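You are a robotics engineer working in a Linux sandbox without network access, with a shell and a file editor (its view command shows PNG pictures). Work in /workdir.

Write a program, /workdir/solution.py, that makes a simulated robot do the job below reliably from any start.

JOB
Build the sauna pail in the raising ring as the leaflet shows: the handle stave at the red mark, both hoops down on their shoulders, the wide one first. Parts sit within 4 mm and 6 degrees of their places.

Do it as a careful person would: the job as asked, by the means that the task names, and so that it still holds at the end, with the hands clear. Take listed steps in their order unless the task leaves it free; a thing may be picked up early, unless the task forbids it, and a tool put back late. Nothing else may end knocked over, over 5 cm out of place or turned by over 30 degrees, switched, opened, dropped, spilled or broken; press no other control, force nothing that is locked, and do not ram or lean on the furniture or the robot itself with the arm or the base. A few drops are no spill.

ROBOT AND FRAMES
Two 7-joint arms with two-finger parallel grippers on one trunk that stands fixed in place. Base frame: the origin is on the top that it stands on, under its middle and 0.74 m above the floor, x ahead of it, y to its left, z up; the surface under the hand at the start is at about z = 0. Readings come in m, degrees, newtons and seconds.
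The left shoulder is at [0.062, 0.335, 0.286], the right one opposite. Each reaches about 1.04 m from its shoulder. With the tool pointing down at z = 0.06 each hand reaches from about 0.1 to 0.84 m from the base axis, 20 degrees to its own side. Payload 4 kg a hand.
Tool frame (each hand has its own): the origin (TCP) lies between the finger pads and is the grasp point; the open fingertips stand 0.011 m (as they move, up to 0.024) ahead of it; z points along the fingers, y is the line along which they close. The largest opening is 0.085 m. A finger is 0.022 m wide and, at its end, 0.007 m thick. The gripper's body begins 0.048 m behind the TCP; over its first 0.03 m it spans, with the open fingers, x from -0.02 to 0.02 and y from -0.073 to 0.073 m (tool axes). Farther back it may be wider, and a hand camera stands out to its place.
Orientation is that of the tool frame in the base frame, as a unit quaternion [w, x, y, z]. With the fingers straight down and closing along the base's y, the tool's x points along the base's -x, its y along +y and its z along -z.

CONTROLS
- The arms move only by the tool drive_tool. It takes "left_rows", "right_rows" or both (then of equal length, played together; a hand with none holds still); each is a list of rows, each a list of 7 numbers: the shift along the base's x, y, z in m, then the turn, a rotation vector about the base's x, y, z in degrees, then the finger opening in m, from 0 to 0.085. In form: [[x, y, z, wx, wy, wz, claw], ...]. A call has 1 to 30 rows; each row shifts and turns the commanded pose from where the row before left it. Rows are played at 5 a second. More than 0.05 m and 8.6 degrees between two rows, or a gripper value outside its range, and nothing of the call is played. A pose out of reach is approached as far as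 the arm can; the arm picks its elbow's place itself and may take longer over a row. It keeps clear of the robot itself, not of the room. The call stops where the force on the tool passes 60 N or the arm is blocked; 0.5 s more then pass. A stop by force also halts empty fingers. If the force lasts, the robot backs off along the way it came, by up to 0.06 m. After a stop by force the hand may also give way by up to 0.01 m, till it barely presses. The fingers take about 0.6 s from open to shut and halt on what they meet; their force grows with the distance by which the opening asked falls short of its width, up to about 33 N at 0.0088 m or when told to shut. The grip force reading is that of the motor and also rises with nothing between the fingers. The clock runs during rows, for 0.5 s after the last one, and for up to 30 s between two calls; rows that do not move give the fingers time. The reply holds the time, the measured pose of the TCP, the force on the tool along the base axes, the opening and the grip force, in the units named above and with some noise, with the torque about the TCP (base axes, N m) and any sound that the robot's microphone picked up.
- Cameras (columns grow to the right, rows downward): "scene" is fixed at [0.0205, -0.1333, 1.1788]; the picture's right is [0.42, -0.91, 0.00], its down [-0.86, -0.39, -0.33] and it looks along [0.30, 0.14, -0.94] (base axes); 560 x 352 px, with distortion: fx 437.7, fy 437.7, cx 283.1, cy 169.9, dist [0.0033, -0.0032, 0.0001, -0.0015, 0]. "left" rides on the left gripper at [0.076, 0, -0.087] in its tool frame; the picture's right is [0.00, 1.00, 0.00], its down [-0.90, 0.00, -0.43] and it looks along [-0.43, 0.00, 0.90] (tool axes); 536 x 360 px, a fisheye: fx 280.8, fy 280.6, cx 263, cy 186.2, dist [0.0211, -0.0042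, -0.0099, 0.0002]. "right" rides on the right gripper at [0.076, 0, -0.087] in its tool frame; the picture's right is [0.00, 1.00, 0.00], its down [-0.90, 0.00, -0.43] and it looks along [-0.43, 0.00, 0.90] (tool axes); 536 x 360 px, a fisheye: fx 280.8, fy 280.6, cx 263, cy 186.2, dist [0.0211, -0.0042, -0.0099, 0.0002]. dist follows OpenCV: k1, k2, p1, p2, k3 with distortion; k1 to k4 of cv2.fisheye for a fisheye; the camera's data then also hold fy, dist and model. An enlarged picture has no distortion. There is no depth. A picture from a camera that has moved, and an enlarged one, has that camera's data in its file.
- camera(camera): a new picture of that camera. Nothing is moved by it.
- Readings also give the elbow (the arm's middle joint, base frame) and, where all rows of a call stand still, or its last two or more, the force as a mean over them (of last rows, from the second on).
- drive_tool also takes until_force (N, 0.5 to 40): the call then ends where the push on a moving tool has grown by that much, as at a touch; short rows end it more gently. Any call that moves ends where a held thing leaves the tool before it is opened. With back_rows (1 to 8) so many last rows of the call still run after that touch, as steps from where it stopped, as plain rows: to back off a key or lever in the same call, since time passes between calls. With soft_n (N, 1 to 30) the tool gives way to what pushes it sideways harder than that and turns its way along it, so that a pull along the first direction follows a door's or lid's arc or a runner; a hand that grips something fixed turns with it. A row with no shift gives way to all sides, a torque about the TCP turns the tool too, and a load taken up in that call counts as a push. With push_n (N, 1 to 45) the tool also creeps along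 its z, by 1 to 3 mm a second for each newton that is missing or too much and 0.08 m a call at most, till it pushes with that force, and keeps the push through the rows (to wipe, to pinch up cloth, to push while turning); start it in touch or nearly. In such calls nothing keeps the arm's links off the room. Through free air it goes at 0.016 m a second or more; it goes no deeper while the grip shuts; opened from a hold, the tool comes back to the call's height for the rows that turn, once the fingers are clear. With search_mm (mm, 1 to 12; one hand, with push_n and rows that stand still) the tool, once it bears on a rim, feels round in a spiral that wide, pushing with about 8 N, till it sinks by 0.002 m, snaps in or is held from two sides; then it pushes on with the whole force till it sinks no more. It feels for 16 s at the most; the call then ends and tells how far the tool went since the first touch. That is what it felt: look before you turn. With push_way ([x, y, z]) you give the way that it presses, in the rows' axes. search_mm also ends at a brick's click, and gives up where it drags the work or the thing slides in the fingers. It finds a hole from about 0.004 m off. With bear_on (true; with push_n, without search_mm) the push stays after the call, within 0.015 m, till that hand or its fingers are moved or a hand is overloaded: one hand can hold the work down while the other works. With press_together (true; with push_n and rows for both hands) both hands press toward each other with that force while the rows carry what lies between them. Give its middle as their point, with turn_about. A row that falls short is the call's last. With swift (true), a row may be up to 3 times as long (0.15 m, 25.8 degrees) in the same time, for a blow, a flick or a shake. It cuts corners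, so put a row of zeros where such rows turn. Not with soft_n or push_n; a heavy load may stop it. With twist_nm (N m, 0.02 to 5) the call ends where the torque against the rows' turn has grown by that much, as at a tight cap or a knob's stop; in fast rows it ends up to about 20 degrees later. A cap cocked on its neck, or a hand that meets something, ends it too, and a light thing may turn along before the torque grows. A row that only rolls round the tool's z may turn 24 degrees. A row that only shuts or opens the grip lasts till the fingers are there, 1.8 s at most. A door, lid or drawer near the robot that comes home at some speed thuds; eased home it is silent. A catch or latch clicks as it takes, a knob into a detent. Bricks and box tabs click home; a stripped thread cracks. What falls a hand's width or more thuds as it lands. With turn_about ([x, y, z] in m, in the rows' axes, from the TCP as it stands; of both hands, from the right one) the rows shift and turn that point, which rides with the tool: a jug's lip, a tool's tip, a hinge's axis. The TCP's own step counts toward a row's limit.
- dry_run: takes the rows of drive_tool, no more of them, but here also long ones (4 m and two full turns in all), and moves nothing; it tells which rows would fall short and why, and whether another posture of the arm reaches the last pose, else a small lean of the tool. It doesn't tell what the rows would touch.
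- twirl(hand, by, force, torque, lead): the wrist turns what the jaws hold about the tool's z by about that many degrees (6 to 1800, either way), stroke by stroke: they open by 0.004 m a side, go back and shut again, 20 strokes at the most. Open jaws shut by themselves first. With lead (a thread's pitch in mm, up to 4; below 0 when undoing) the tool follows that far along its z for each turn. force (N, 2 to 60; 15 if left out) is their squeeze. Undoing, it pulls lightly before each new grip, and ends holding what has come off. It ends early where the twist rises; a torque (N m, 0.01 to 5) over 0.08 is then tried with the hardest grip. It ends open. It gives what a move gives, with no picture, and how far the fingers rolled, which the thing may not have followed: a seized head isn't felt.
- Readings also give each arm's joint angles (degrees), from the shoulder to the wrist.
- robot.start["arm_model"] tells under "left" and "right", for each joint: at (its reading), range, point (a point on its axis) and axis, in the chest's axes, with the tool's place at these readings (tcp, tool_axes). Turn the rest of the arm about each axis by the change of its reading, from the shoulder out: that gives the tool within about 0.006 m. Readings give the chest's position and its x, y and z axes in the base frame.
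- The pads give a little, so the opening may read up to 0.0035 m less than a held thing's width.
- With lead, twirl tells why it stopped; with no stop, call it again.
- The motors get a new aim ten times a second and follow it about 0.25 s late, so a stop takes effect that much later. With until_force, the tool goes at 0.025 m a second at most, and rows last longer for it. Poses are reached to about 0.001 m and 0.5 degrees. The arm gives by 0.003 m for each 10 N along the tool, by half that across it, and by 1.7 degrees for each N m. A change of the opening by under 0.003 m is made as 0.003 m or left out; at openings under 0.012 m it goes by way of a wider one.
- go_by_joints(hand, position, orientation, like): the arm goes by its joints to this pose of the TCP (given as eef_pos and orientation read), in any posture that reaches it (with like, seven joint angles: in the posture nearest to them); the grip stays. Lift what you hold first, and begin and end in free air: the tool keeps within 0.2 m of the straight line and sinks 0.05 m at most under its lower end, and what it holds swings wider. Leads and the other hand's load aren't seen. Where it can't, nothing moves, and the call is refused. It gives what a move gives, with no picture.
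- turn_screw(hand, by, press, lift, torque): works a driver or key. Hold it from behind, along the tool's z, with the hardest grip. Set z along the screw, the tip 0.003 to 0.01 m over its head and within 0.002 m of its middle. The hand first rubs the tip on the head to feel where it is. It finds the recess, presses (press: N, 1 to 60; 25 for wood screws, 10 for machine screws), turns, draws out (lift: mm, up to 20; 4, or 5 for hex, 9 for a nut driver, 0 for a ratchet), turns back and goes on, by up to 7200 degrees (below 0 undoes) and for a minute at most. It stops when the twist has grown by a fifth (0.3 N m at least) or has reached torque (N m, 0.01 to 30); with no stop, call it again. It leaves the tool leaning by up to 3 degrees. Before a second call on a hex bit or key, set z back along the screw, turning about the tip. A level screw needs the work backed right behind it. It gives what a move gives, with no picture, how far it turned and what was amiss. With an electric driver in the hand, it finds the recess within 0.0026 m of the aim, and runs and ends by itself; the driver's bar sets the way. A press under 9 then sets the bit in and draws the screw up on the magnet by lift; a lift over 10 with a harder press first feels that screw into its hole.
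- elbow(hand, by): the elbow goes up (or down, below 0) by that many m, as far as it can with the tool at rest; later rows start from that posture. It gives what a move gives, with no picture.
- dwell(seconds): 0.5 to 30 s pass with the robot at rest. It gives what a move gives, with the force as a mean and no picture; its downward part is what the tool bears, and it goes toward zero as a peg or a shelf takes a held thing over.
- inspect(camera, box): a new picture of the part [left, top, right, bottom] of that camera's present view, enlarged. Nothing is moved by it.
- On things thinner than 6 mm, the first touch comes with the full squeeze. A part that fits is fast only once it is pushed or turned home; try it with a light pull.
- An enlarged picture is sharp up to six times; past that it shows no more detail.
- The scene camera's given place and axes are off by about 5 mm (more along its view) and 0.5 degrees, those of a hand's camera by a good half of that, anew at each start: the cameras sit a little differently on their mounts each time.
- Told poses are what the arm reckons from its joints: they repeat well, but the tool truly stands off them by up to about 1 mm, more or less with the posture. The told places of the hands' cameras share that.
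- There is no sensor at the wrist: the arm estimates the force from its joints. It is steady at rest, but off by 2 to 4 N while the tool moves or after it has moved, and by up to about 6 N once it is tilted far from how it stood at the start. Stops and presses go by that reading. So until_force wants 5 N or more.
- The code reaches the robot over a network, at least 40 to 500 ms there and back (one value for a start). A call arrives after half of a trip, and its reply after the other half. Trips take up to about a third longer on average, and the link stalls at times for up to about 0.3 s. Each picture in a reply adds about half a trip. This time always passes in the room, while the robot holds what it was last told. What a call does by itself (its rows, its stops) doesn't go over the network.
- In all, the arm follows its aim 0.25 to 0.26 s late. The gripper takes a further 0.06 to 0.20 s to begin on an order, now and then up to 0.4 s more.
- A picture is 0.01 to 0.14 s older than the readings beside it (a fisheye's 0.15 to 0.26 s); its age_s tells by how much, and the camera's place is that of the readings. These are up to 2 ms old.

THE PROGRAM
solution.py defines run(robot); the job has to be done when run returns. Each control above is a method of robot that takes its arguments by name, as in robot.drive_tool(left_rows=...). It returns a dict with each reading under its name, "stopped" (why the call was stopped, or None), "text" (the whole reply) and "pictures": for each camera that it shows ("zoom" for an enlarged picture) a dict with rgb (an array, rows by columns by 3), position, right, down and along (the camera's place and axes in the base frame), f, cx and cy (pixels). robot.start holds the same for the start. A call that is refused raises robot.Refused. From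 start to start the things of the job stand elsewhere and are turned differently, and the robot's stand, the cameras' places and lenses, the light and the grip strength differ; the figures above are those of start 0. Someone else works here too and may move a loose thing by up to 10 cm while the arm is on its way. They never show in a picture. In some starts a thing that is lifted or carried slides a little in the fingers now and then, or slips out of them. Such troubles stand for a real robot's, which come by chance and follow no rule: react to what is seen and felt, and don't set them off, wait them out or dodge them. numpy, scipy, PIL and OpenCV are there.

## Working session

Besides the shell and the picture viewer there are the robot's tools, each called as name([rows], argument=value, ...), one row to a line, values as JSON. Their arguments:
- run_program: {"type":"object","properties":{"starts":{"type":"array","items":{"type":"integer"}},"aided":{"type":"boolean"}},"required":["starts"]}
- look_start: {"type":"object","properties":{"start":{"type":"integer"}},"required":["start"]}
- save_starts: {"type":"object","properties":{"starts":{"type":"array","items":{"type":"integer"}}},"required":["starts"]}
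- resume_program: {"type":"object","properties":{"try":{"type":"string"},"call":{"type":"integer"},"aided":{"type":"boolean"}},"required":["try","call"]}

Start 0 reads:
clock: 0.0
left_eef_pos: [0.538, 0.0729, 0.3509]
left_orientation: [0.0, 0.0, 1.0, 0.0]
left_contact_force: [0.0, 0.0, 0.0]
left_wrist_torque: [0.0, 0.0, 0.0]
left_grip_width: 0.0853
left_finger_force: 0.2
left_joint angles: [18.1, 34.9, -22.7, 52.2, 12.8, 94.9, 144.1]
left_elbow: [0.2891, 0.262, 0.632]
right_eef_pos: [0.4641, -0.2829, 0.3556]
right_orientation: [0.0, 0.0, 1.0, 0.0]
right_contact_force: [0.0, 0.0, 0.0]
right_wrist_torque: [0.0, 0.0, 0.0]
right_grip_width: 0.0853
right_finger_force: 0.1
right_joint angles: [-39.6, 29.2, -76.3, 81.3, 28.3, 91.0, 145.7]
right_elbow: [0.208, -0.465, 0.656]
chest position: [-0.0, 0.0, 0.2856]
chest axes: [[1.0, 0.0004, 0.0], [-0.0004, 1.0, 0.0], [0.0, 0.0, 1.0]]
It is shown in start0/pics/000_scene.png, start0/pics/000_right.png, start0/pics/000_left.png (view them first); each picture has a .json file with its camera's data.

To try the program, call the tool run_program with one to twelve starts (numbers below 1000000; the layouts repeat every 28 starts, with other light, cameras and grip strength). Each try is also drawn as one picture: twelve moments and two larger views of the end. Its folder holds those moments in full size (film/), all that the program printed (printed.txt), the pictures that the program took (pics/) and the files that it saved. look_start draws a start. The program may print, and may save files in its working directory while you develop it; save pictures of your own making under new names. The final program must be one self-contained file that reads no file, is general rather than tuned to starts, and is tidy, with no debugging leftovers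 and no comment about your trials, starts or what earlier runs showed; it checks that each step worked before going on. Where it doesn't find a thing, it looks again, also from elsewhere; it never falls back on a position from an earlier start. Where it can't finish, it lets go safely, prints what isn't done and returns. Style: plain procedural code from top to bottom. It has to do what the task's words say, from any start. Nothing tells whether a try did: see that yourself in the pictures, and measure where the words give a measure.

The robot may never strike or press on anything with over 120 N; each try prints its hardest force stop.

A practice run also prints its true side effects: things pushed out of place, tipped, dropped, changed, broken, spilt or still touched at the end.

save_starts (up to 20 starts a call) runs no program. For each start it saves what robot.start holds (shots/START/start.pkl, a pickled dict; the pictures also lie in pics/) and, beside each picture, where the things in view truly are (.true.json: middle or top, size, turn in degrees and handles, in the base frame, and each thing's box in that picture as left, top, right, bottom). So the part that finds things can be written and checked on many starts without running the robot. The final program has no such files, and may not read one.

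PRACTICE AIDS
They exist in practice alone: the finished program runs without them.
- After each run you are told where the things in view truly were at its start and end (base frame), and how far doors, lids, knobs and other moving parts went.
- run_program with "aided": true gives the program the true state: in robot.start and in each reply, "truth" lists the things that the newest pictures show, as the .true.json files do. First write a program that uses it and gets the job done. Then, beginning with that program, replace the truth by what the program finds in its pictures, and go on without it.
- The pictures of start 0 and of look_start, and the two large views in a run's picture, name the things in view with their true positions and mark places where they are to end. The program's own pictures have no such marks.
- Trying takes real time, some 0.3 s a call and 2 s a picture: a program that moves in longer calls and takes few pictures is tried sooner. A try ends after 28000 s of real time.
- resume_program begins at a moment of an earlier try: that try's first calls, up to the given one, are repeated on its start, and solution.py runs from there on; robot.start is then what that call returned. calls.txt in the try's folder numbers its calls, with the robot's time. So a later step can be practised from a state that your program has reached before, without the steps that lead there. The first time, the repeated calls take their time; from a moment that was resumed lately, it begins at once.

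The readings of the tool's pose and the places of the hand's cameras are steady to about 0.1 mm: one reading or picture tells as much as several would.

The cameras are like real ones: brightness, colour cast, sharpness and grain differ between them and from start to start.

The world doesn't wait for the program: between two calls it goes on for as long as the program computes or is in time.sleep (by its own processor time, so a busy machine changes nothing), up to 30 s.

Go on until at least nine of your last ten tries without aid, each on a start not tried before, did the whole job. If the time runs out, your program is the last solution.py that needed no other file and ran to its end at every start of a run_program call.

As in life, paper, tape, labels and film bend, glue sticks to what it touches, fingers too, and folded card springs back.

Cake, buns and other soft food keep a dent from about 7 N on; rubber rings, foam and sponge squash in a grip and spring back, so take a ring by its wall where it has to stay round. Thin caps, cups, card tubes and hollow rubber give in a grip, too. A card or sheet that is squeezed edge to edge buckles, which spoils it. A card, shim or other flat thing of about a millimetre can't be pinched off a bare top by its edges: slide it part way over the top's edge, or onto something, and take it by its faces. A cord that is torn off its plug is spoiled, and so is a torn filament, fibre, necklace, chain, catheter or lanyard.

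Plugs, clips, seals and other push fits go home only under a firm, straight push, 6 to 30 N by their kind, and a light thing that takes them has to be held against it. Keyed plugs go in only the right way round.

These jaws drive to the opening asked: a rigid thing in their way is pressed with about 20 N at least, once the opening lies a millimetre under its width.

```bash
cd /workdir; ls -laR . | head -50; cat start0/pics/*.json; nproc; free -g; python3 -c "import cv2, scipy, numpy; print(cv2.__version__, scipy.__version__, numpy.__version__)"
```

```text
.:
total 16
drwxr-xr-x  4 agent agent 4096 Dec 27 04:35 .
drwxr-xr-x 22 root  root  4096 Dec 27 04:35 ..
drwxr-xr-x  2 agent agent 4096 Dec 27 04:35 pics
drwxr-xr-x  3 agent agent 4096 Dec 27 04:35 start0

./pics:
total 8
drwxr-xr-x 2 agent agent 4096 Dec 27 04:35 .
drwxr-xr-x 4 agent agent 4096 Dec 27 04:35 ..

./start0:
total 12
drwxr-xr-x 3 agent agent 4096 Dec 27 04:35 .
drwxr-xr-x 4 agent agent 4096 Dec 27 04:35 ..
drwxr-xr-x 2 agent agent 4096 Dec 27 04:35 pics

./start0/pics:
total 980
drwxr-xr-x 2 agent agent   4096 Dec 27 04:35 .
drwxr-xr-x 3 agent agent   4096 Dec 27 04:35 ..
-rw-r--r-- 1 agent agent    272 Jan  1  1970 000_left.json
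-rw-r--r-- 1 agent agent 340269 Jan  1  1970 000_left.png
-rw-r--r-- 1 agent agent    273 Jan  1  1970 000_right.json
-rw-r--r-- 1 agent agent 297801 Jan  1  1970 000_right.png
-rw-r--r-- 1 agent agent    278 Jan  1  1970 000_scene.json
-rw-r--r-- 1 agent agent 336446 Jan  1  1970 000_scene.png
{"position": [0.4616, 0.0728, 0.4374], "right": [0.0002, 1.0, 0.0008], "down": [0.9027, -0.0005, 0.4301], "along": [0.4301, 0.0006, -0.9027], "f": 280.8, "cx": 263.0, "cy": 186.2, "fy": 280.6, "dist": [0.0211, -0.0042, -0.0099, 0.0002], "model": "fisheye", "age_s": 0.248}{"position": [0.3876, -0.2829, 0.4421], "right": [0.0006, 1.0, 0.0001], "down": [0.9021, -0.0007, 0.4316], "along": [0.4316, -0.0001, -0.902], "f": 280.8, "cx": 263.0, "cy": 186.2, "fy": 280.6, "dist": [0.0211, -0.0042, -0.0099, 0.0002], "model": "fisheye", "age_s": 0.208}{"position": [0.0205, -0.1333, 1.1788], "right": [0.4162, -0.9093, 0.0], "down": [-0.8573, -0.3924, -0.3333], "along": [0.3031, 0.1387, -0.9428], "f": 437.7, "cx": 283.1, "cy": 169.9, "fy": 437.7, "dist": [0.0033, -0.0032, 0.0001, -0.0015, 0], "model": "radial", "age_s": 0.075}2
               total        used        free      shared  buff/cache   available
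Mem:               3           0           3           0           0           3
Swap:              0           0           0
4.12.0 1.16.1 2.3.5
```

View /workdir/start0/pics/000_scene.png

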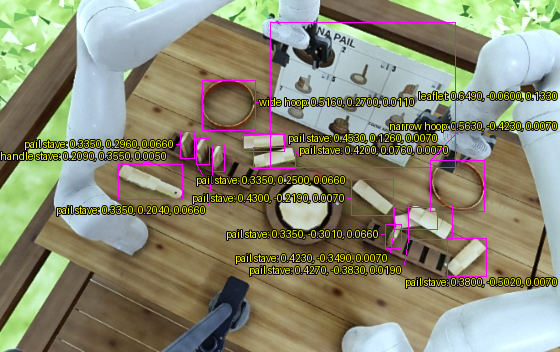

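View /workdir/start0/pics/000_right.png

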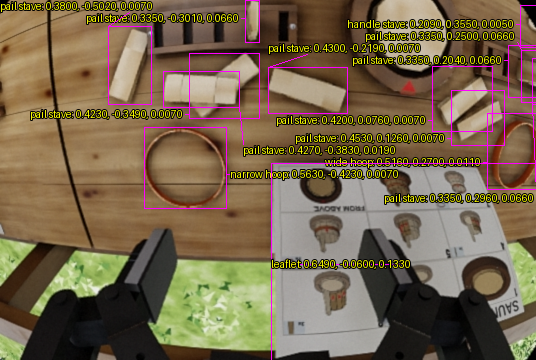

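View /workdir/start0/pics/000_left.png

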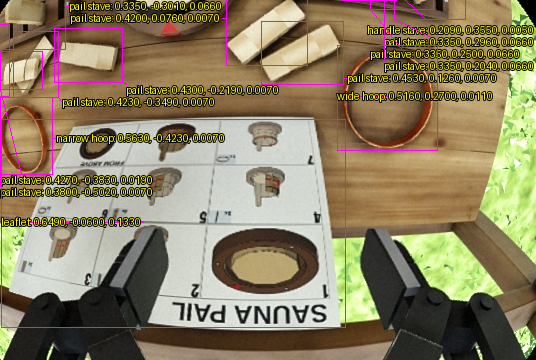

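save_starts(starts=[0,1,2,3,4,5,6,7,8,9,10,11,12,13])

```text
shots/0: start.pkl, pics/000_scene.true.json, pics/000_right.true.json, pics/000_left.true.json
shots/1: start.pkl, pics/000_scene.true.json, pics/000_right.true.json, pics/000_left.true.json
shots/2: start.pkl, pics/000_scene.true.json, pics/000_right.true.json, pics/000_left.true.json
shots/3: start.pkl, pics/000_scene.true.json, pics/000_right.true.json, pics/000_left.true.json
shots/4: start.pkl, pics/000_scene.true.json, pics/000_right.true.json, pics/000_left.true.json
shots/5: start.pkl, pics/000_scene.true.json, pics/000_right.true.json, pics/000_left.true.json
shots/6: start.pkl, pics/000_scene.true.json, pics/000_right.true.json, pics/000_left.true.json
shots/7: start.pkl, pics/000_scene.true.json, pics/000_right.true.json, pics/000_left.true.json
shots/8: start.pkl, pics/000_scene.true.json, pics/000_right.true.json, pics/000_left.true.json
shots/9: start.pkl, pics/000_scene.true.json, pics/000_right.true.json, pics/000_left.true.json
shots/10: start.pkl, pics/000_scene.true.json, pics/000_right.true.json, pics/000_left.true.json
shots/11: start.pkl, pics/000_scene.true.json, pics/000_right.true.json, pics/000_left.true.json
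shots/12: start.pkl, pics/000_scene.true.json, pics/000_right.true.json, pics/000_left.true.json
shots/13: start.pkl, pics/000_scene.true.json, pics/000_right.true.json, pics/000_left.true.json
```

look_start(start=1)

```text
clock: 0.0
left_eef_pos: [0.4673, 0.5779, 0.3118]
left_orientation: [0.001, 0.0, 1.0, 0.001]
left_contact_force: [0.0, 0.0, 0.0]
left_wrist_torque: [0.0, 0.0, 0.0]
left_grip_width: 0.0851
left_finger_force: 0.1
left_joint angles: [-11.0, 24.7, 32.4, 77.0, -13.0, 81.9, -137.1]
left_elbow: [0.234, 0.3711, 0.6671]
right_eef_pos: [0.3763, 0.0052, 0.3035]
right_orientation: [0.0, 0.001, 1.0, 0.001]
right_contact_force: [0.0, 0.0, 0.0]
right_wrist_torque: [0.0, 0.0, 0.0]
right_grip_width: 0.0851
right_finger_force: 0.2
right_joint angles: [45.6, 21.3, -1.3, 80.6, 0.4, 78.0, 133.1]
right_elbow: [0.171, -0.2249, 0.6779]
chest position: [0.0, 0.0001, 0.2857]
chest axes: [[1.0, 0.0004, 0.0], [-0.0004, 1.0, 0.0], [0.0, 0.0, 1.0]]
pictures: runs/002_start1/pics/000_scene.png, runs/002_start1/pics/000_right.png, runs/002_start1/pics/000_left.png
```

```bash
cd /workdir; ls shots/0 shots/0/pics; python3 -c "
import json
for c in ['scene','left','right']:
    d=json.load(open(f'shots/0/pics/000_{c}.true.json'))
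    print(c)
    if isinstance(d,dict):
        for k,v in d.items(): print(k,v)
    else:
        for t in d: print(t)
import pickle
s=pickle.load(open('shots/0/start.pkl','rb'))
for k,v in s.items():
    if k!='pictures': print(k,v)
print({k:(v if k!='rgb' else v.shape) for k,v in s['pictures']['left'].items()})
"
```

```text
shots/0:
pics
start.pkl

shots/0/pics:
000_left.json
000_left.png
000_left.true.json
000_right.json
000_right.png
000_right.true.json
000_scene.json
000_scene.png
000_scene.true.json
scene
time_s 0.0
things [{'name': 'handle stave', 'centre': [0.209, 0.355, 0.005], 'size': [0.021, 0.043, 0.187], 'yaw': 124.0, 'tilt': 95, 'foot_top_z': [-0.014, 0.024], 'box': [118, 164, 182, 199]}, {'name': 'pail stave', 'centre': [0.335, 0.296, 0.066], 'size': [0.019, 0.043, 0.115], 'yaw': 90.0, 'tilt': 0, 'foot_top_z': [0.008, 0.123], 'box': [180, 131, 194, 158]}, {'name': 'pail stave', 'centre': [0.335, 0.25, 0.066], 'size': [0.019, 0.043, 0.115], 'yaw': 90.0, 'tilt': 0, 'foot_top_z': [0.008, 0.123], 'box': [196, 138, 209, 164]}, {'name': 'pail stave', 'centre': [0.335, 0.204, 0.066], 'size': [0.019, 0.043, 0.115], 'yaw': 90.0, 'tilt': 0, 'foot_top_z': [0.008, 0.123], 'box': [212, 145, 224, 171]}, {'name': 'pail stave', 'centre': [0.453, 0.126, 0.007], 'size': [0.019, 0.043, 0.115], 'yaw': 80.0, 'tilt': 95, 'foot_top_z': [-0.008, 0.023], 'box': [243, 134, 284, 151]}, {'name': 'pail stave', 'centre': [0.42, 0.076, 0.007], 'size': [0.019, 0.043, 0.115], 'yaw': -11.0, 'tilt': 95, 'foot_top_z': [-0.008, 0.023], 'box': [253, 147, 295, 168]}, {'name': 'pail stave', 'centre': [0.43, -0.219, 0.007], 'size': [0.019, 0.043, 0.115], 'yaw': 34.0, 'tilt': 95, 'foot_top_z': [-0.008, 0.023], 'box': [351, 179, 393, 215]}, {'name': 'pail stave', 'centre': [0.335, -0.301, 0.066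], 'size': [0.019, 0.043, 0.115], 'yaw': -90.0, 'tilt': 0, 'foot_top_z': [0.008, 0.123], 'box': [385, 224, 401, 248]}, {'name': 'pail stave', 'centre': [0.423, -0.349, 0.007], 'size': [0.019, 0.043, 0.115], 'yaw': -12.0, 'tilt': 95, 'foot_top_z': [-0.009, 0.023], 'box': [394, 207, 437, 229]}, {'name': 'pail stave', 'centre': [0.427, -0.383, 0.019], 'size': [0.019, 0.043, 0.115], 'yaw': -143.0, 'tilt': 78, 'foot_top_z': [-0.007, 0.044], 'box': [408, 205, 452, 239]}, {'name': 'pail stave', 'centre': [0.38, -0.502, 0.007], 'size': [0.019, 0.043, 0.115], 'yaw': -66.0, 'tilt': 95, 'foot_top_z': [-0.008, 0.023], 'box': [447, 238, 486, 276]}, {'name': 'wide hoop', 'centre': [0.516, 0.27, 0.011], 'size': [0.157, 0.155, 0.022], 'yaw': 8.0, 'tilt': 0, 'foot_top_z': [0.0, 0.022], 'box': [202, 80, 255, 130]}, {'name': 'narrow hoop', 'centre': [0.563, -0.423, 0.007], 'size': [0.147, 0.145, 0.014], 'yaw': 91.0, 'tilt': 0, 'foot_top_z': [0.0, 0.014], 'box': [430, 160, 484, 211]}, {'name': 'leaflet', 'centre': [0.649, -0.06, 0.133], 'size': [0.42, 0.193, 0.265], 'yaw': -90.0, 'tilt': 0, 'foot_top_z': [0.0, 0.265], 'box': [270, 22, 455, 167]}]
left
time_s 0.0
things [{'name': 'handle stave', 'centre': [0.209, 0.355, 0.005], 'size': [0.021, 0.043, 0.187], 'yaw': 124.0, 'tilt': 95, 'foot_top_z': [-0.014, 0.024], 'box': [374, -92, 489, -29]}, {'name': 'pail stave', 'centre': [0.335, 0.296, 0.066], 'size': [0.019, 0.043, 0.115], 'yaw': 90.0, 'tilt': 0, 'foot_top_z': [0.008, 0.123], 'box': [394, -51, 465, 19]}, {'name': 'pail stave', 'centre': [0.335, 0.25, 0.066], 'size': [0.019, 0.043, 0.115], 'yaw': 90.0, 'tilt': 0, 'foot_top_z': [0.008, 0.123], 'box': [370, -56, 433, 9]}, {'name': 'pail stave', 'centre': [0.335, 0.204, 0.066], 'size': [0.019, 0.043, 0.115], 'yaw': 90.0, 'tilt': 0, 'foot_top_z':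 [0.008, 0.123], 'box': [342, -61, 396, 0]}, {'name': 'pail stave', 'centre': [0.453, 0.126, 0.007], 'size': [0.019, 0.043, 0.115], 'yaw': 80.0, 'tilt': 95, 'foot_top_z': [-0.008, 0.023], 'box': [261, 21, 343, 84]}, {'name': 'pail stave', 'centre': [0.42, 0.076, 0.007], 'size': [0.019, 0.043, 0.115], 'yaw': -11.0, 'tilt': 95, 'foot_top_z': [-0.008, 0.023], 'box': [226, -1, 307, 65]}, {'name': 'pail stave', 'centre': [0.43, -0.219, 0.007], 'size': [0.019, 0.043, 0.115], 'yaw': 34.0, 'tilt': 95, 'foot_top_z': [-0.008, 0.023], 'box': [54, 28, 122, 82]}, {'name': 'pail stave', 'centre': [0.335, -0.301, 0.066], 'size': [0.019, 0.043, 0.115], 'yaw': -90.0, 'tilt': 0, 'foot_top_z': [0.008, 0.123], 'box': [-11, -29, 65, 49]}, {'name': 'pail stave', 'centre': [0.423, -0.349, 0.007], 'size': [0.019, 0.043, 0.115], 'yaw': -12.0, 'tilt': 95, 'foot_top_z': [-0.009, 0.023], 'box': [13, 31, 58, 97]}, {'name': 'pail stave', 'centre': [0.427, -0.383, 0.019], 'size': [0.019, 0.043, 0.115], 'yaw': -143.0, 'tilt': 78, 'foot_top_z': [-0.007, 0.044], 'box': [0, 51, 42, 89]}, {'name': 'pail stave', 'centre': [0.38, -0.502, 0.007], 'size': [0.019, 0.043, 0.115], 'yaw': -66.0, 'tilt': 95, 'foot_top_z': [-0.008, 0.023], 'box': [-27, 24, 9, 96]}, {'name': 'wide hoop', 'centre': [0.516, 0.27, 0.011], 'size': [0.157, 0.155, 0.022], 'yaw': 8.0, 'tilt': 0, 'foot_top_z': [0.0, 0.022], 'box': [337, 45, 437, 150]}, {'name': 'narrow hoop', 'centre': [0.563, -0.423, 0.007], 'size': [0.147, 0.145, 0.014], 'yaw': 91.0, 'tilt': 0, 'foot_top_z': [0.0, 0.014], 'box': [-4, 97, 52, 174]}, {'name': 'leaflet', 'centre': [0.649, -0.06, 0.133], 'size': [0.42, 0.193, 0.265], 'yaw': -90.0, 'tilt': 0, 'foot_top_z': [0.0, 0.265], 'box': [1, 119, 345, 327]}]
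right
time_s 0.0
things [{'name': 'handle stave', 'centre': [0.209, 0.355, 0.005], 'size': [0.021, 0.043, 0.187], 'yaw': 124.0, 'tilt': 95, 'foot_top_z': [-0.014, 0.024], 'box': [520, 5, 560, 47]}, {'name': 'pail stave', 'centre': [0.335, 0.296, 0.066], 'size': [0.019, 0.043, 0.115], 'yaw': 90.0, 'tilt': 0, 'foot_top_z': [0.008, 0.123], 'box': [532, 58, 574, 104]}, {'name': 'pail stave', 'centre': [0.335, 0.25, 0.066], 'size': [0.019, 0.043, 0.115], 'yaw': 90.0, 'tilt': 0, 'foot_top_z': [0.008, 0.123], 'box': [521, 50, 570, 102]}, {'name': 'pail stave', 'centre': [0.335, 0.204, 0.066], 'size': [0.019, 0.043, 0.115], 'yaw': 90.0, 'tilt': 0, 'foot_top_z': [0.008, 0.123], 'box': [508, 45, 560, 97]}, {'name': 'pail stave', 'centre': [0.453, 0.126, 0.007], 'size': [0.019, 0.043, 0.115], 'yaw': 80.0, 'tilt': 95, 'foot_top_z': [-0.008, 0.023], 'box': [451, 90, 504, 145]}, {'name': 'pail stave', 'centre': [0.42, 0.076, 0.007], 'size': [0.019, 0.043, 0.115], 'yaw': -11.0, 'tilt': 95, 'foot_top_z': [-0.008, 0.023], 'box': [432, 66, 492, 131]}, {'name': 'pail stave', 'centre': [0.43, -0.219, 0.007], 'size': [0.019, 0.043, 0.115], 'yaw': 34.0, 'tilt': 95, 'foot_top_z': [-0.008, 0.023], 'box': [268, 67, 347, 113]}, {'name': 'pail stave', 'centre': [0.335, -0.301, 0.066], 'size': [0.019, 0.043, 0.115], 'yaw': -90.0, 'tilt': 0, 'foot_top_z': [0.008, 0.123], 'box': [245, 0, 259, 42]}, {'name': 'pail stave', 'centre': [0.423, -0.349, 0.007], 'size': [0.019, 0.043, 0.115], 'yaw': -12.0, 'tilt': 95, 'foot_top_z': [-0.009, 0.023], 'box': [189, 53, 259, 118]}, {'name': 'pail stave', 'centre': [0.427, -0.383, 0.019], 'size': [0.019, 0.043, 0.115], 'yaw': -143.0, 'tilt': 78, 'foot_top_z': [-0.007, 0.044], 'box': [163, 71, 239, 107]}, {'name': 'pail stave', 'centre': [0.38, -0.502, 0.007], 'size':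 [0.019, 0.043, 0.115], 'yaw': -66.0, 'tilt': 95, 'foot_top_z': [-0.008, 0.023], 'box': [108, 26, 151, 104]}, {'name': 'wide hoop', 'centre': [0.516, 0.27, 0.011], 'size': [0.157, 0.155, 0.022], 'yaw': 8.0, 'tilt': 0, 'foot_top_z': [0.0, 0.022], 'box': [487, 113, 541, 189]}, {'name': 'narrow hoop', 'centre': [0.563, -0.423, 0.007], 'size': [0.147, 0.145, 0.014], 'yaw': 91.0, 'tilt': 0, 'foot_top_z': [0.0, 0.014], 'box': [144, 127, 226, 208]}, {'name': 'leaflet', 'centre': [0.649, -0.06, 0.133], 'size': [0.42, 0.193, 0.265], 'yaw': -90.0, 'tilt': 0, 'foot_top_z': [0.0, 0.265], 'box': [271, 163, 539, 361]}]
stopped None
text clock: 0.0
left_eef_pos: [0.538, 0.0729, 0.3509]
left_orientation: [0.0, 0.0, 1.0, 0.0]
left_contact_force: [0.0, 0.0, 0.0]
left_wrist_torque: [0.0, 0.0, 0.0]
left_grip_width: 0.0853
left_finger_force: 0.2
left_joint angles: [18.1, 34.9, -22.7, 52.2, 12.8, 94.9, 144.1]
left_elbow: [0.2891, 0.262, 0.632]
right_eef_pos: [0.4641, -0.2829, 0.3556]
right_orientation: [0.0, 0.0, 1.0, 0.0]
right_contact_force: [0.0, 0.0, 0.0]
right_wrist_torque: [0.0, 0.0, 0.0]
right_grip_width: 0.0853
right_finger_force: 0.1
right_joint angles: [-39.6, 29.2, -76.3, 81.3, 28.3, 91.0, 145.7]
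right_elbow: [0.208, -0.465, 0.656]
chest position: [-0.0, 0.0, 0.2856]
chest axes: [[1.0, 0.0004, 0.0], [-0.0004, 1.0, 0.0], [0.0, 0.0, 1.0]]
clock 0.0
left_eef_pos [0.538, 0.0729, 0.3509]
left_orientation [0.0, 0.0, 1.0, 0.0]
left_contact_force [0.0, 0.0, 0.0]
left_wrist_torque [0.0, 0.0, 0.0]
left_grip_width 0.0853
left_finger_force 0.2
left_joint angles [18.1, 34.9, -22.7, 52.2, 12.8, 94.9, 144.1]
left_elbow [0.2891, 0.262, 0.632]
right_eef_pos [0.4641, -0.2829, 0.3556]
right_orientation [0.0, 0.0, 1.0, 0.0]
right_contact_force [0.0, 0.0, 0.0]
right_wrist_torque [0.0, 0.0, 0.0]
right_grip_width 0.0853
right_finger_force 0.1
right_joint angles [-39.6, 29.2, -76.3, 81.3, 28.3, 91.0, 145.7]
right_elbow [0.208, -0.465, 0.656]
chest position [-0.0, 0.0, 0.2856]
chest axes [[1.0, 0.0004, 0.0], [-0.0004, 1.0, 0.0], [0.0, 0.0, 1.0]]
arm_model {'left': {'at': [18.08, 34.89, -22.7, 52.24, 12.79, 94.93, 144.08], 'range': [[-175.0, 175.0], [-126.0, 126.0], [-175.0, 175.0], [2.0, 145.0], [-175.0, 175.0], [-117.0, 117.0], [-175.0, 175.0]], 'point': [[0.06, 0.33, -0.1283], [0.0617, 0.3351, 0.0], [0.178, 0.3038, 0.1726], [0.2887, 0.2615, 0.3466], [0.4531, 0.1347, 0.3657], [0.5385, 0.0727, 0.3747], [0.5383, 0.0726, 0.2073]], 'axis': [[0.0, 0.0, -1.0], [0.3103, 0.9506, 0.0], [0.5437, -0.1775, 0.8203], [0.5872, 0.7787, -0.2207], [0.807, -0.5844, 0.0851], [0.5866, 0.8099, -0.0001], [-0.0008, 0.0004, -1.0]], 'slides': [False, False, False, False, False, False, False], 'tcp': [0.5382, 0.0727, 0.0652], 'tool_axes': [[-1.0, -0.0001, 0.0008], [-0.0001, 1.0, 0.0004], [-0.0008, 0.0004, -1.0]]}, 'right': {'at': [-39.59, 29.17, -76.33, 81.27, 28.3, 91.03, 145.72], 'range': [[-175.0, 175.0], [-126.0, 126.0], [-175.0, 175.0], [2.0, 145.0], [-175.0, 175.0], [-117.0, 117.0], [-175.0, 175.0]], 'point':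 [[0.06, -0.33, -0.1283], [0.0566, -0.3341, 0.0], [0.1315, -0.4044, 0.1837], [0.2073, -0.4651, 0.3705], [0.3764, -0.3432, 0.3774], [0.4638, -0.2834, 0.3794], [0.4638, -0.2832, 0.2119]], 'axis': [[0.0, 0.0, 1.0], [0.6372, 0.7707, 0.0], [-0.3756, 0.3106, -0.8732], [-0.5032, 0.7228, 0.4736], [-0.8262, -0.563, -0.0187], [-0.5631, 0.8264, -0.0004], [-0.0008, 0.0, 1.0]], 'slides': [False, False, False, False, False, False, False], 'tcp': [0.4639, -0.2832, 0.0699], 'tool_axes': [[-1.0, 0.0002, -0.0008], [0.0002, 1.0, 0.0], [0.0008, 0.0, -1.0]]}}
{'position': array([0.4616, 0.0728, 0.4374]), 'right': array([2.e-04, 1.e+00, 8.e-04]), 'down': array([ 9.027e-01, -5.000e-04,  4.301e-01]), 'along': array([ 4.301e-01,  6.000e-04, -9.027e-01]), 'f': 280.8, 'cx': 263.0, 'cy': 186.2, 'fy': 280.6, 'dist': array([ 0.0211, -0.0042, -0.0099,  0.0002]), 'model': 'fisheye', 'age_s': 0.248, 'rgb': (360, 536, 3)}
```

View /workdir/runs/002_start1/pics/000_scene.png

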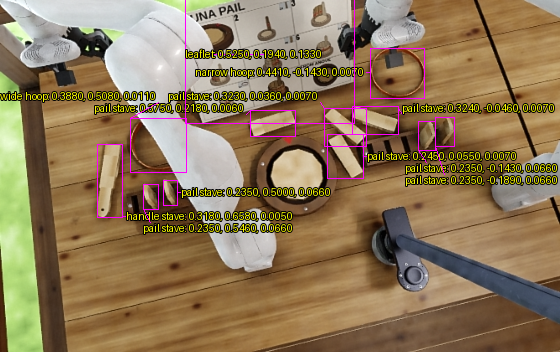

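```bash
cd /workdir; cat > solution.py <<'EOF'
import numpy as np
def run(robot):
    r = robot.inspect(camera="left", box=[0,110,350,340]); print(r["text"]); print({k:(v if k!='rgb' else v.shape) for k,v in r['pictures']['zoom'].items()})
    r = robot.drive_tool(left_rows=[[0,0.03,0,0,0,0,0.085]]*8, right_rows=[[0,-0.02,0,0,0,0,0.085]]*8); print(r["text"]); print(r.keys(), r.get('pictures',{}).keys())
    robot.camera(camera="scene")
    for b in ([265,15,460,170],[265,15,365,95],[350,35,460,120],[270,70,370,150],[350,90,460,170],[260,170,350,255],[165,120,255,185],[365,200,455,280],[110,150,200,215],[235,120,310,180],[195,75,265,135]):
        robot.inspect(camera="scene", box=b)
EOF
```

```text
(no output)
```

run_program(starts=[0])

```text
start 0: the program ran to its end; ended at 8 s after 14 calls; force stops 0; side effects: none; picture: runs/003_start0/film.png
truly, at the start (base frame, m): handle stave middle [0.209, 0.355, 0.005], turned 124.0 degrees; pail stave middle [0.335, 0.296, 0.066], turned 90.0 degrees; pail stave middle [0.335, 0.25, 0.066], turned 90.0 degrees; pail stave middle [0.335, 0.204, 0.066], turned 90.0 degrees; pail stave middle [0.453, 0.126, 0.007], turned 80.0 degrees; pail stave middle [0.42, 0.076, 0.007], turned -11.0 degrees; pail stave middle [0.43, -0.219, 0.007], turned 34.0 degrees; pail stave middle [0.335, -0.301, 0.066], turned -90.0 degrees; pail stave middle [0.423, -0.349, 0.007], turned -12.0 degrees; pail stave middle [0.427, -0.383, 0.019], turned -143.0 degrees; pail stave middle [0.38, -0.502, 0.007], turned -66.0 degrees; wide hoop middle [0.516, 0.27, 0.011], turned 8.0 degrees; narrow hoop middle [0.563, -0.423, 0.007], turned 91.0 degrees; leaflet middle [0.649, -0.06, 0.133], turned -90.0 degrees
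truly, at the end (base frame, m): handle stave middle [0.209, 0.355, 0.005], turned 124.0 degrees; pail stave middle [0.335, 0.296, 0.066], turned 90.0 degrees; pail stave middle [0.335, 0.25, 0.066], turned 90.0 degrees; pail stave middle [0.335, 0.204, 0.066], turned 90.0 degrees; pail stave middle [0.453, 0.126, 0.007], turned 80.0 degrees; pail stave middle [0.42, 0.076, 0.007], turned -11.0 degrees; pail stave middle [0.43, -0.219, 0.007], turned 34.0 degrees; pail stave middle [0.335, -0.301, 0.066], turned -90.0 degrees; pail stave middle [0.423, -0.349, 0.007], turned -12.0 degrees; pail stave middle [0.427, -0.383, 0.019], turned -143.0 degrees; pail stave middle [0.38, -0.502, 0.007], turned -66.0 degrees; wide hoop middle [0.516, 0.27, 0.011], turned 8.0 degrees; narrow hoop middle [0.563, -0.423, 0.007], turned 91.0 degrees
0.97 times; it has an f, cx and cy of its own
{'position': array([0.4615, 0.0725, 0.4375]), 'right': array([9.e-04, 1.e+00, 4.e-04]), 'down': array([ 0.9028, -0.001 ,  0.43  ]), 'along': array([ 4.300e-01, -1.000e-04, -9.028e-01]), 'f': 271.3, 'cx': 439.4, 'cy': 194.0, 'age_s': 0.231, 'rgb': (536, 536, 3)}
clock: 2.6
left_eef_pos: [0.5382, 0.3131, 0.3509]
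left_orientation: [0.0, 0.0, 1.0, -0.002]
left_contact_force: [0.0, 0.2, -1.6]
left_wrist_torque: [0.0, 0.09, -0.11]
left_grip_width: 0.0853
left_finger_force: 0.1
left_joint angles: [-11.9, 24.8, -22.8, 68.7, 9.2, 88.3, 170.7]
left_elbow: [0.229, 0.372, 0.6689]
right_eef_pos: [0.4637, -0.4434, 0.3557]
right_orientation: [0.001, 0.0, 1.0, 0.002]
right_contact_force: [0.4, -0.7, -1.0]
right_wrist_torque: [0.0, 0.22, -0.07]
right_grip_width: 0.0853
right_finger_force: 0.0
right_joint angles: [-60.3, 32.8, -79.1, 78.9, 32.1, 93.4, 165.4]
right_elbow: [0.161, -0.5289, 0.643]
left joints allow a turn about the tool's z of: [10.0, -360.0]
right joints allow a turn about the tool's z of: [360.0, -30.0]
chest position: [-0.0, 0.0, 0.2856]
chest axes: [[1.0, 0.0, 0.0], [0.0, 1.0, 0.0], [0.0, 0.0, 1.0]]
dict_keys(['stopped', 'text', 'clock', 'left_eef_pos', 'left_orientation', 'left_contact_force', 'left_wrist_torque', 'left_grip_width', 'left_finger_force', 'left_joint angles', 'left_elbow', 'right_eef_pos', 'right_orientation', 'right_contact_force', 'right_wrist_torque', 'right_grip_width', 'right_finger_force', 'right_joint angles', 'right_elbow', "left joints allow a turn about the tool's z of", "right joints allow a turn about the tool's z of", 'chest position', 'chest axes', 'pictures']) dict_keys([])
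```

```bash
cd /workdir; ls -R runs/003_start0; cat runs/003_start0/printed.txt | head -30; cat runs/003_start0/calls.txt
```

```text
runs/003_start0:
calls.txt
film
film.png
pics
printed.txt
solution.py

runs/003_start0/film:
00_0s.png
01_0s.png
02_0s.png
03_3s.png
04_3s.png
05_3s.png
06_3s.png
07_3s.png
08_3s.png
09_8s.png
10_8s.png
11_8s.png

runs/003_start0/pics:
000_left.json
000_left.png
000_right.json
000_right.png
000_scene.json
000_scene.png
001_zoom.json
001_zoom.png
003_scene.json
003_scene.png
004_zoom.json
004_zoom.png
005_zoom.json
005_zoom.png
006_zoom.json
006_zoom.png
007_zoom.json
007_zoom.png
008_zoom.json
008_zoom.png
009_zoom.json
009_zoom.png
010_zoom.json
010_zoom.png
011_zoom.json
011_zoom.png
012_zoom.json
012_zoom.png
013_zoom.json
013_zoom.png
014_zoom.json
014_zoom.png
0.97 times; it has an f, cx and cy of its own
{'position': array([0.4615, 0.0725, 0.4375]), 'right': array([9.e-04, 1.e+00, 4.e-04]), 'down': array([ 0.9028, -0.001 ,  0.43  ]), 'along': array([ 4.300e-01, -1.000e-04, -9.028e-01]), 'f': 271.3, 'cx': 439.4, 'cy': 194.0, 'age_s': 0.231, 'rgb': (536, 536, 3)}
clock: 2.6
left_eef_pos: [0.5382, 0.3131, 0.3509]
left_orientation: [0.0, 0.0, 1.0, -0.002]
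left_contact_force: [0.0, 0.2, -1.6]
left_wrist_torque: [0.0, 0.09, -0.11]
left_grip_width: 0.0853
left_finger_force: 0.1
left_joint angles: [-11.9, 24.8, -22.8, 68.7, 9.2, 88.3, 170.7]
left_elbow: [0.229, 0.372, 0.6689]
right_eef_pos: [0.4637, -0.4434, 0.3557]
right_orientation: [0.001, 0.0, 1.0, 0.002]
right_contact_force: [0.4, -0.7, -1.0]
right_wrist_torque: [0.0, 0.22, -0.07]
right_grip_width: 0.0853
right_finger_force: 0.0
right_joint angles: [-60.3, 32.8, -79.1, 78.9, 32.1, 93.4, 165.4]
right_elbow: [0.161, -0.5289, 0.643]
left joints allow a turn about the tool's z of: [10.0, -360.0]
right joints allow a turn about the tool's z of: [360.0, -30.0]
chest position: [-0.0, 0.0, 0.2856]
chest axes: [[1.0, 0.0, 0.0], [0.0, 1.0, 0.0], [0.0, 0.0, 1.0]]
dict_keys(['stopped', 'text', 'clock', 'left_eef_pos', 'left_orientation', 'left_contact_force', 'left_wrist_torque', 'left_grip_width', 'left_finger_force', 'left_joint angles', 'left_elbow', 'right_eef_pos', 'right_orientation', 'right_contact_force', 'right_wrist_torque', 'right_grip_width', 'right_finger_force', 'right_joint angles', 'right_elbow', "left joints allow a turn about the tool's z of", "right joints allow a turn about the tool's z of", 'chest position', 'chest axes', 'pictures']) dict_keys([])
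1 0.1 s inspect
2 2.6 s drive_tool
3 3.0 s camera
4 3.4 s inspect
5 3.8 s inspect
6 4.3 s inspect
7 4.7 s inspect
8 5.1 s inspect
9 5.5 s inspect
10 5.9 s inspect
11 6.3 s inspect
12 6.7 s inspect
13 7.1 s inspect
14 7.5 s inspect
```

View /workdir/runs/003_start0/film.png

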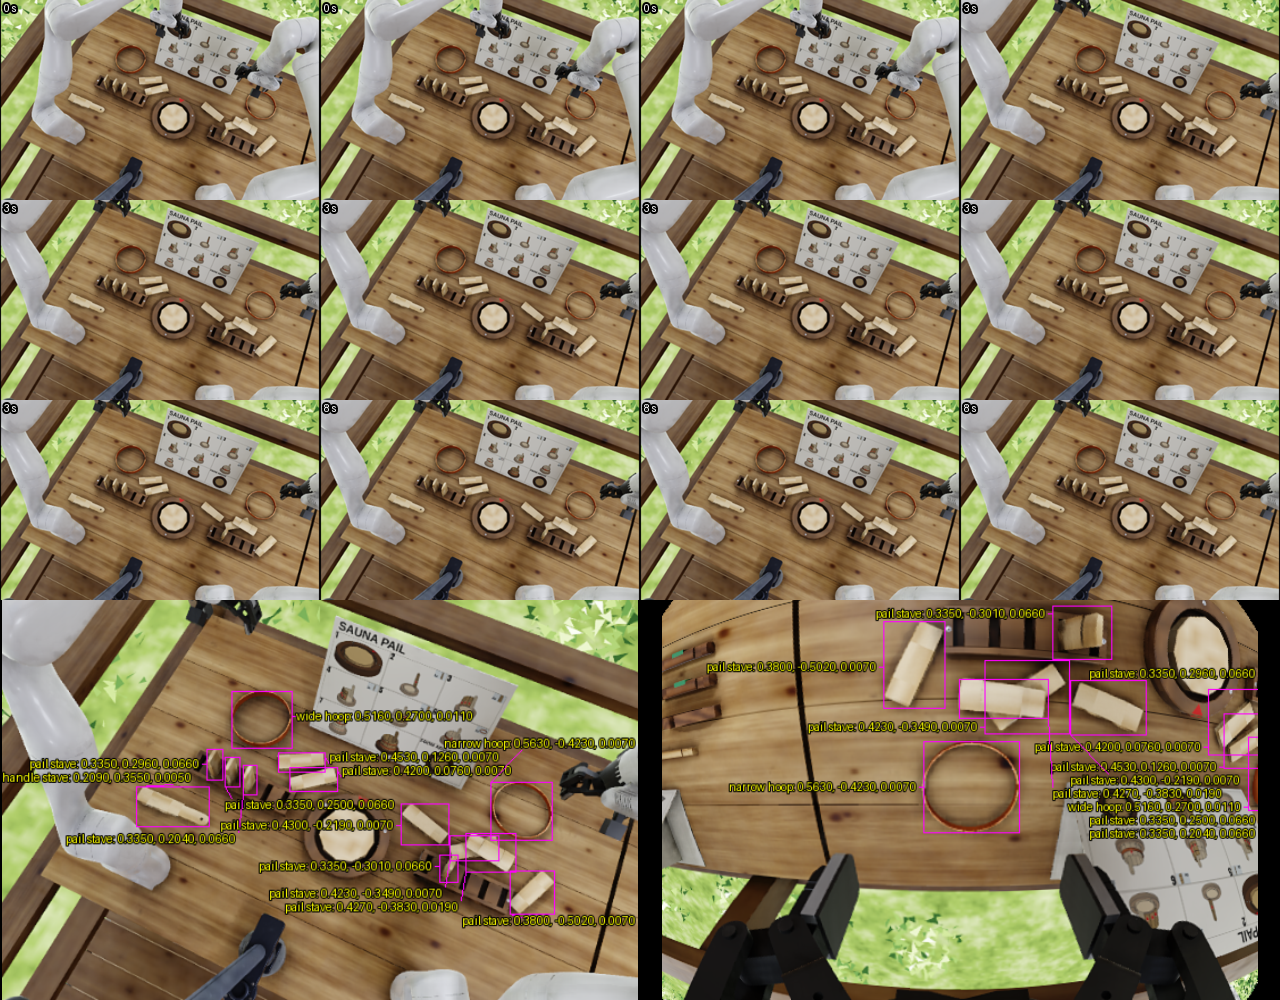

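```bash
cd /workdir; mkdir -p tools tmp; cat > tools/mont.py <<'EOF'
import sys
from PIL import Image, ImageDraw
def mont(files,out,cols=3,scale=1.0):
    ims=[Image.open(f).convert('RGB') for f in files]
    ims=[i.resize((int(i.width*scale),int(i.height*scale)),Image.LANCZOS) for i in ims]
    w=max(i.width for i in ims);h=max(i.height for i in ims)
    rows=(len(ims)+cols-1)//cols
    M=Image.new('RGB',(w*cols,h*rows))
    d=ImageDraw.Draw(M)
    for k,i in enumerate(ims):
        M.paste(i,((k%cols)*w,(k//cols)*h)); d.text(((k%cols)*w+3,(k//cols)*h+3),'/'.join(files[k].split('/')[-3:]).replace('pics/',''),fill=(255,255,0))
    M.save(out)
if __name__=='__main__':
    mont(sys.argv[4:],sys.argv[1],int(sys.argv[2]),float(sys.argv[3]))
EOF
P=runs/003_start0/pics; python3 tools/mont.py tmp/a.png 2 1 $P/005_zoom.png $P/006_zoom.png $P/007_zoom.png $P/008_zoom.png;  python3 tools/mont.py tmp/b.png 3 1 $P/009_zoom.png $P/010_zoom.png $P/011_zoom.png $P/012_zoom.png $P/013_zoom.png $P/014_zoom.png
```

```text
(no output)
```

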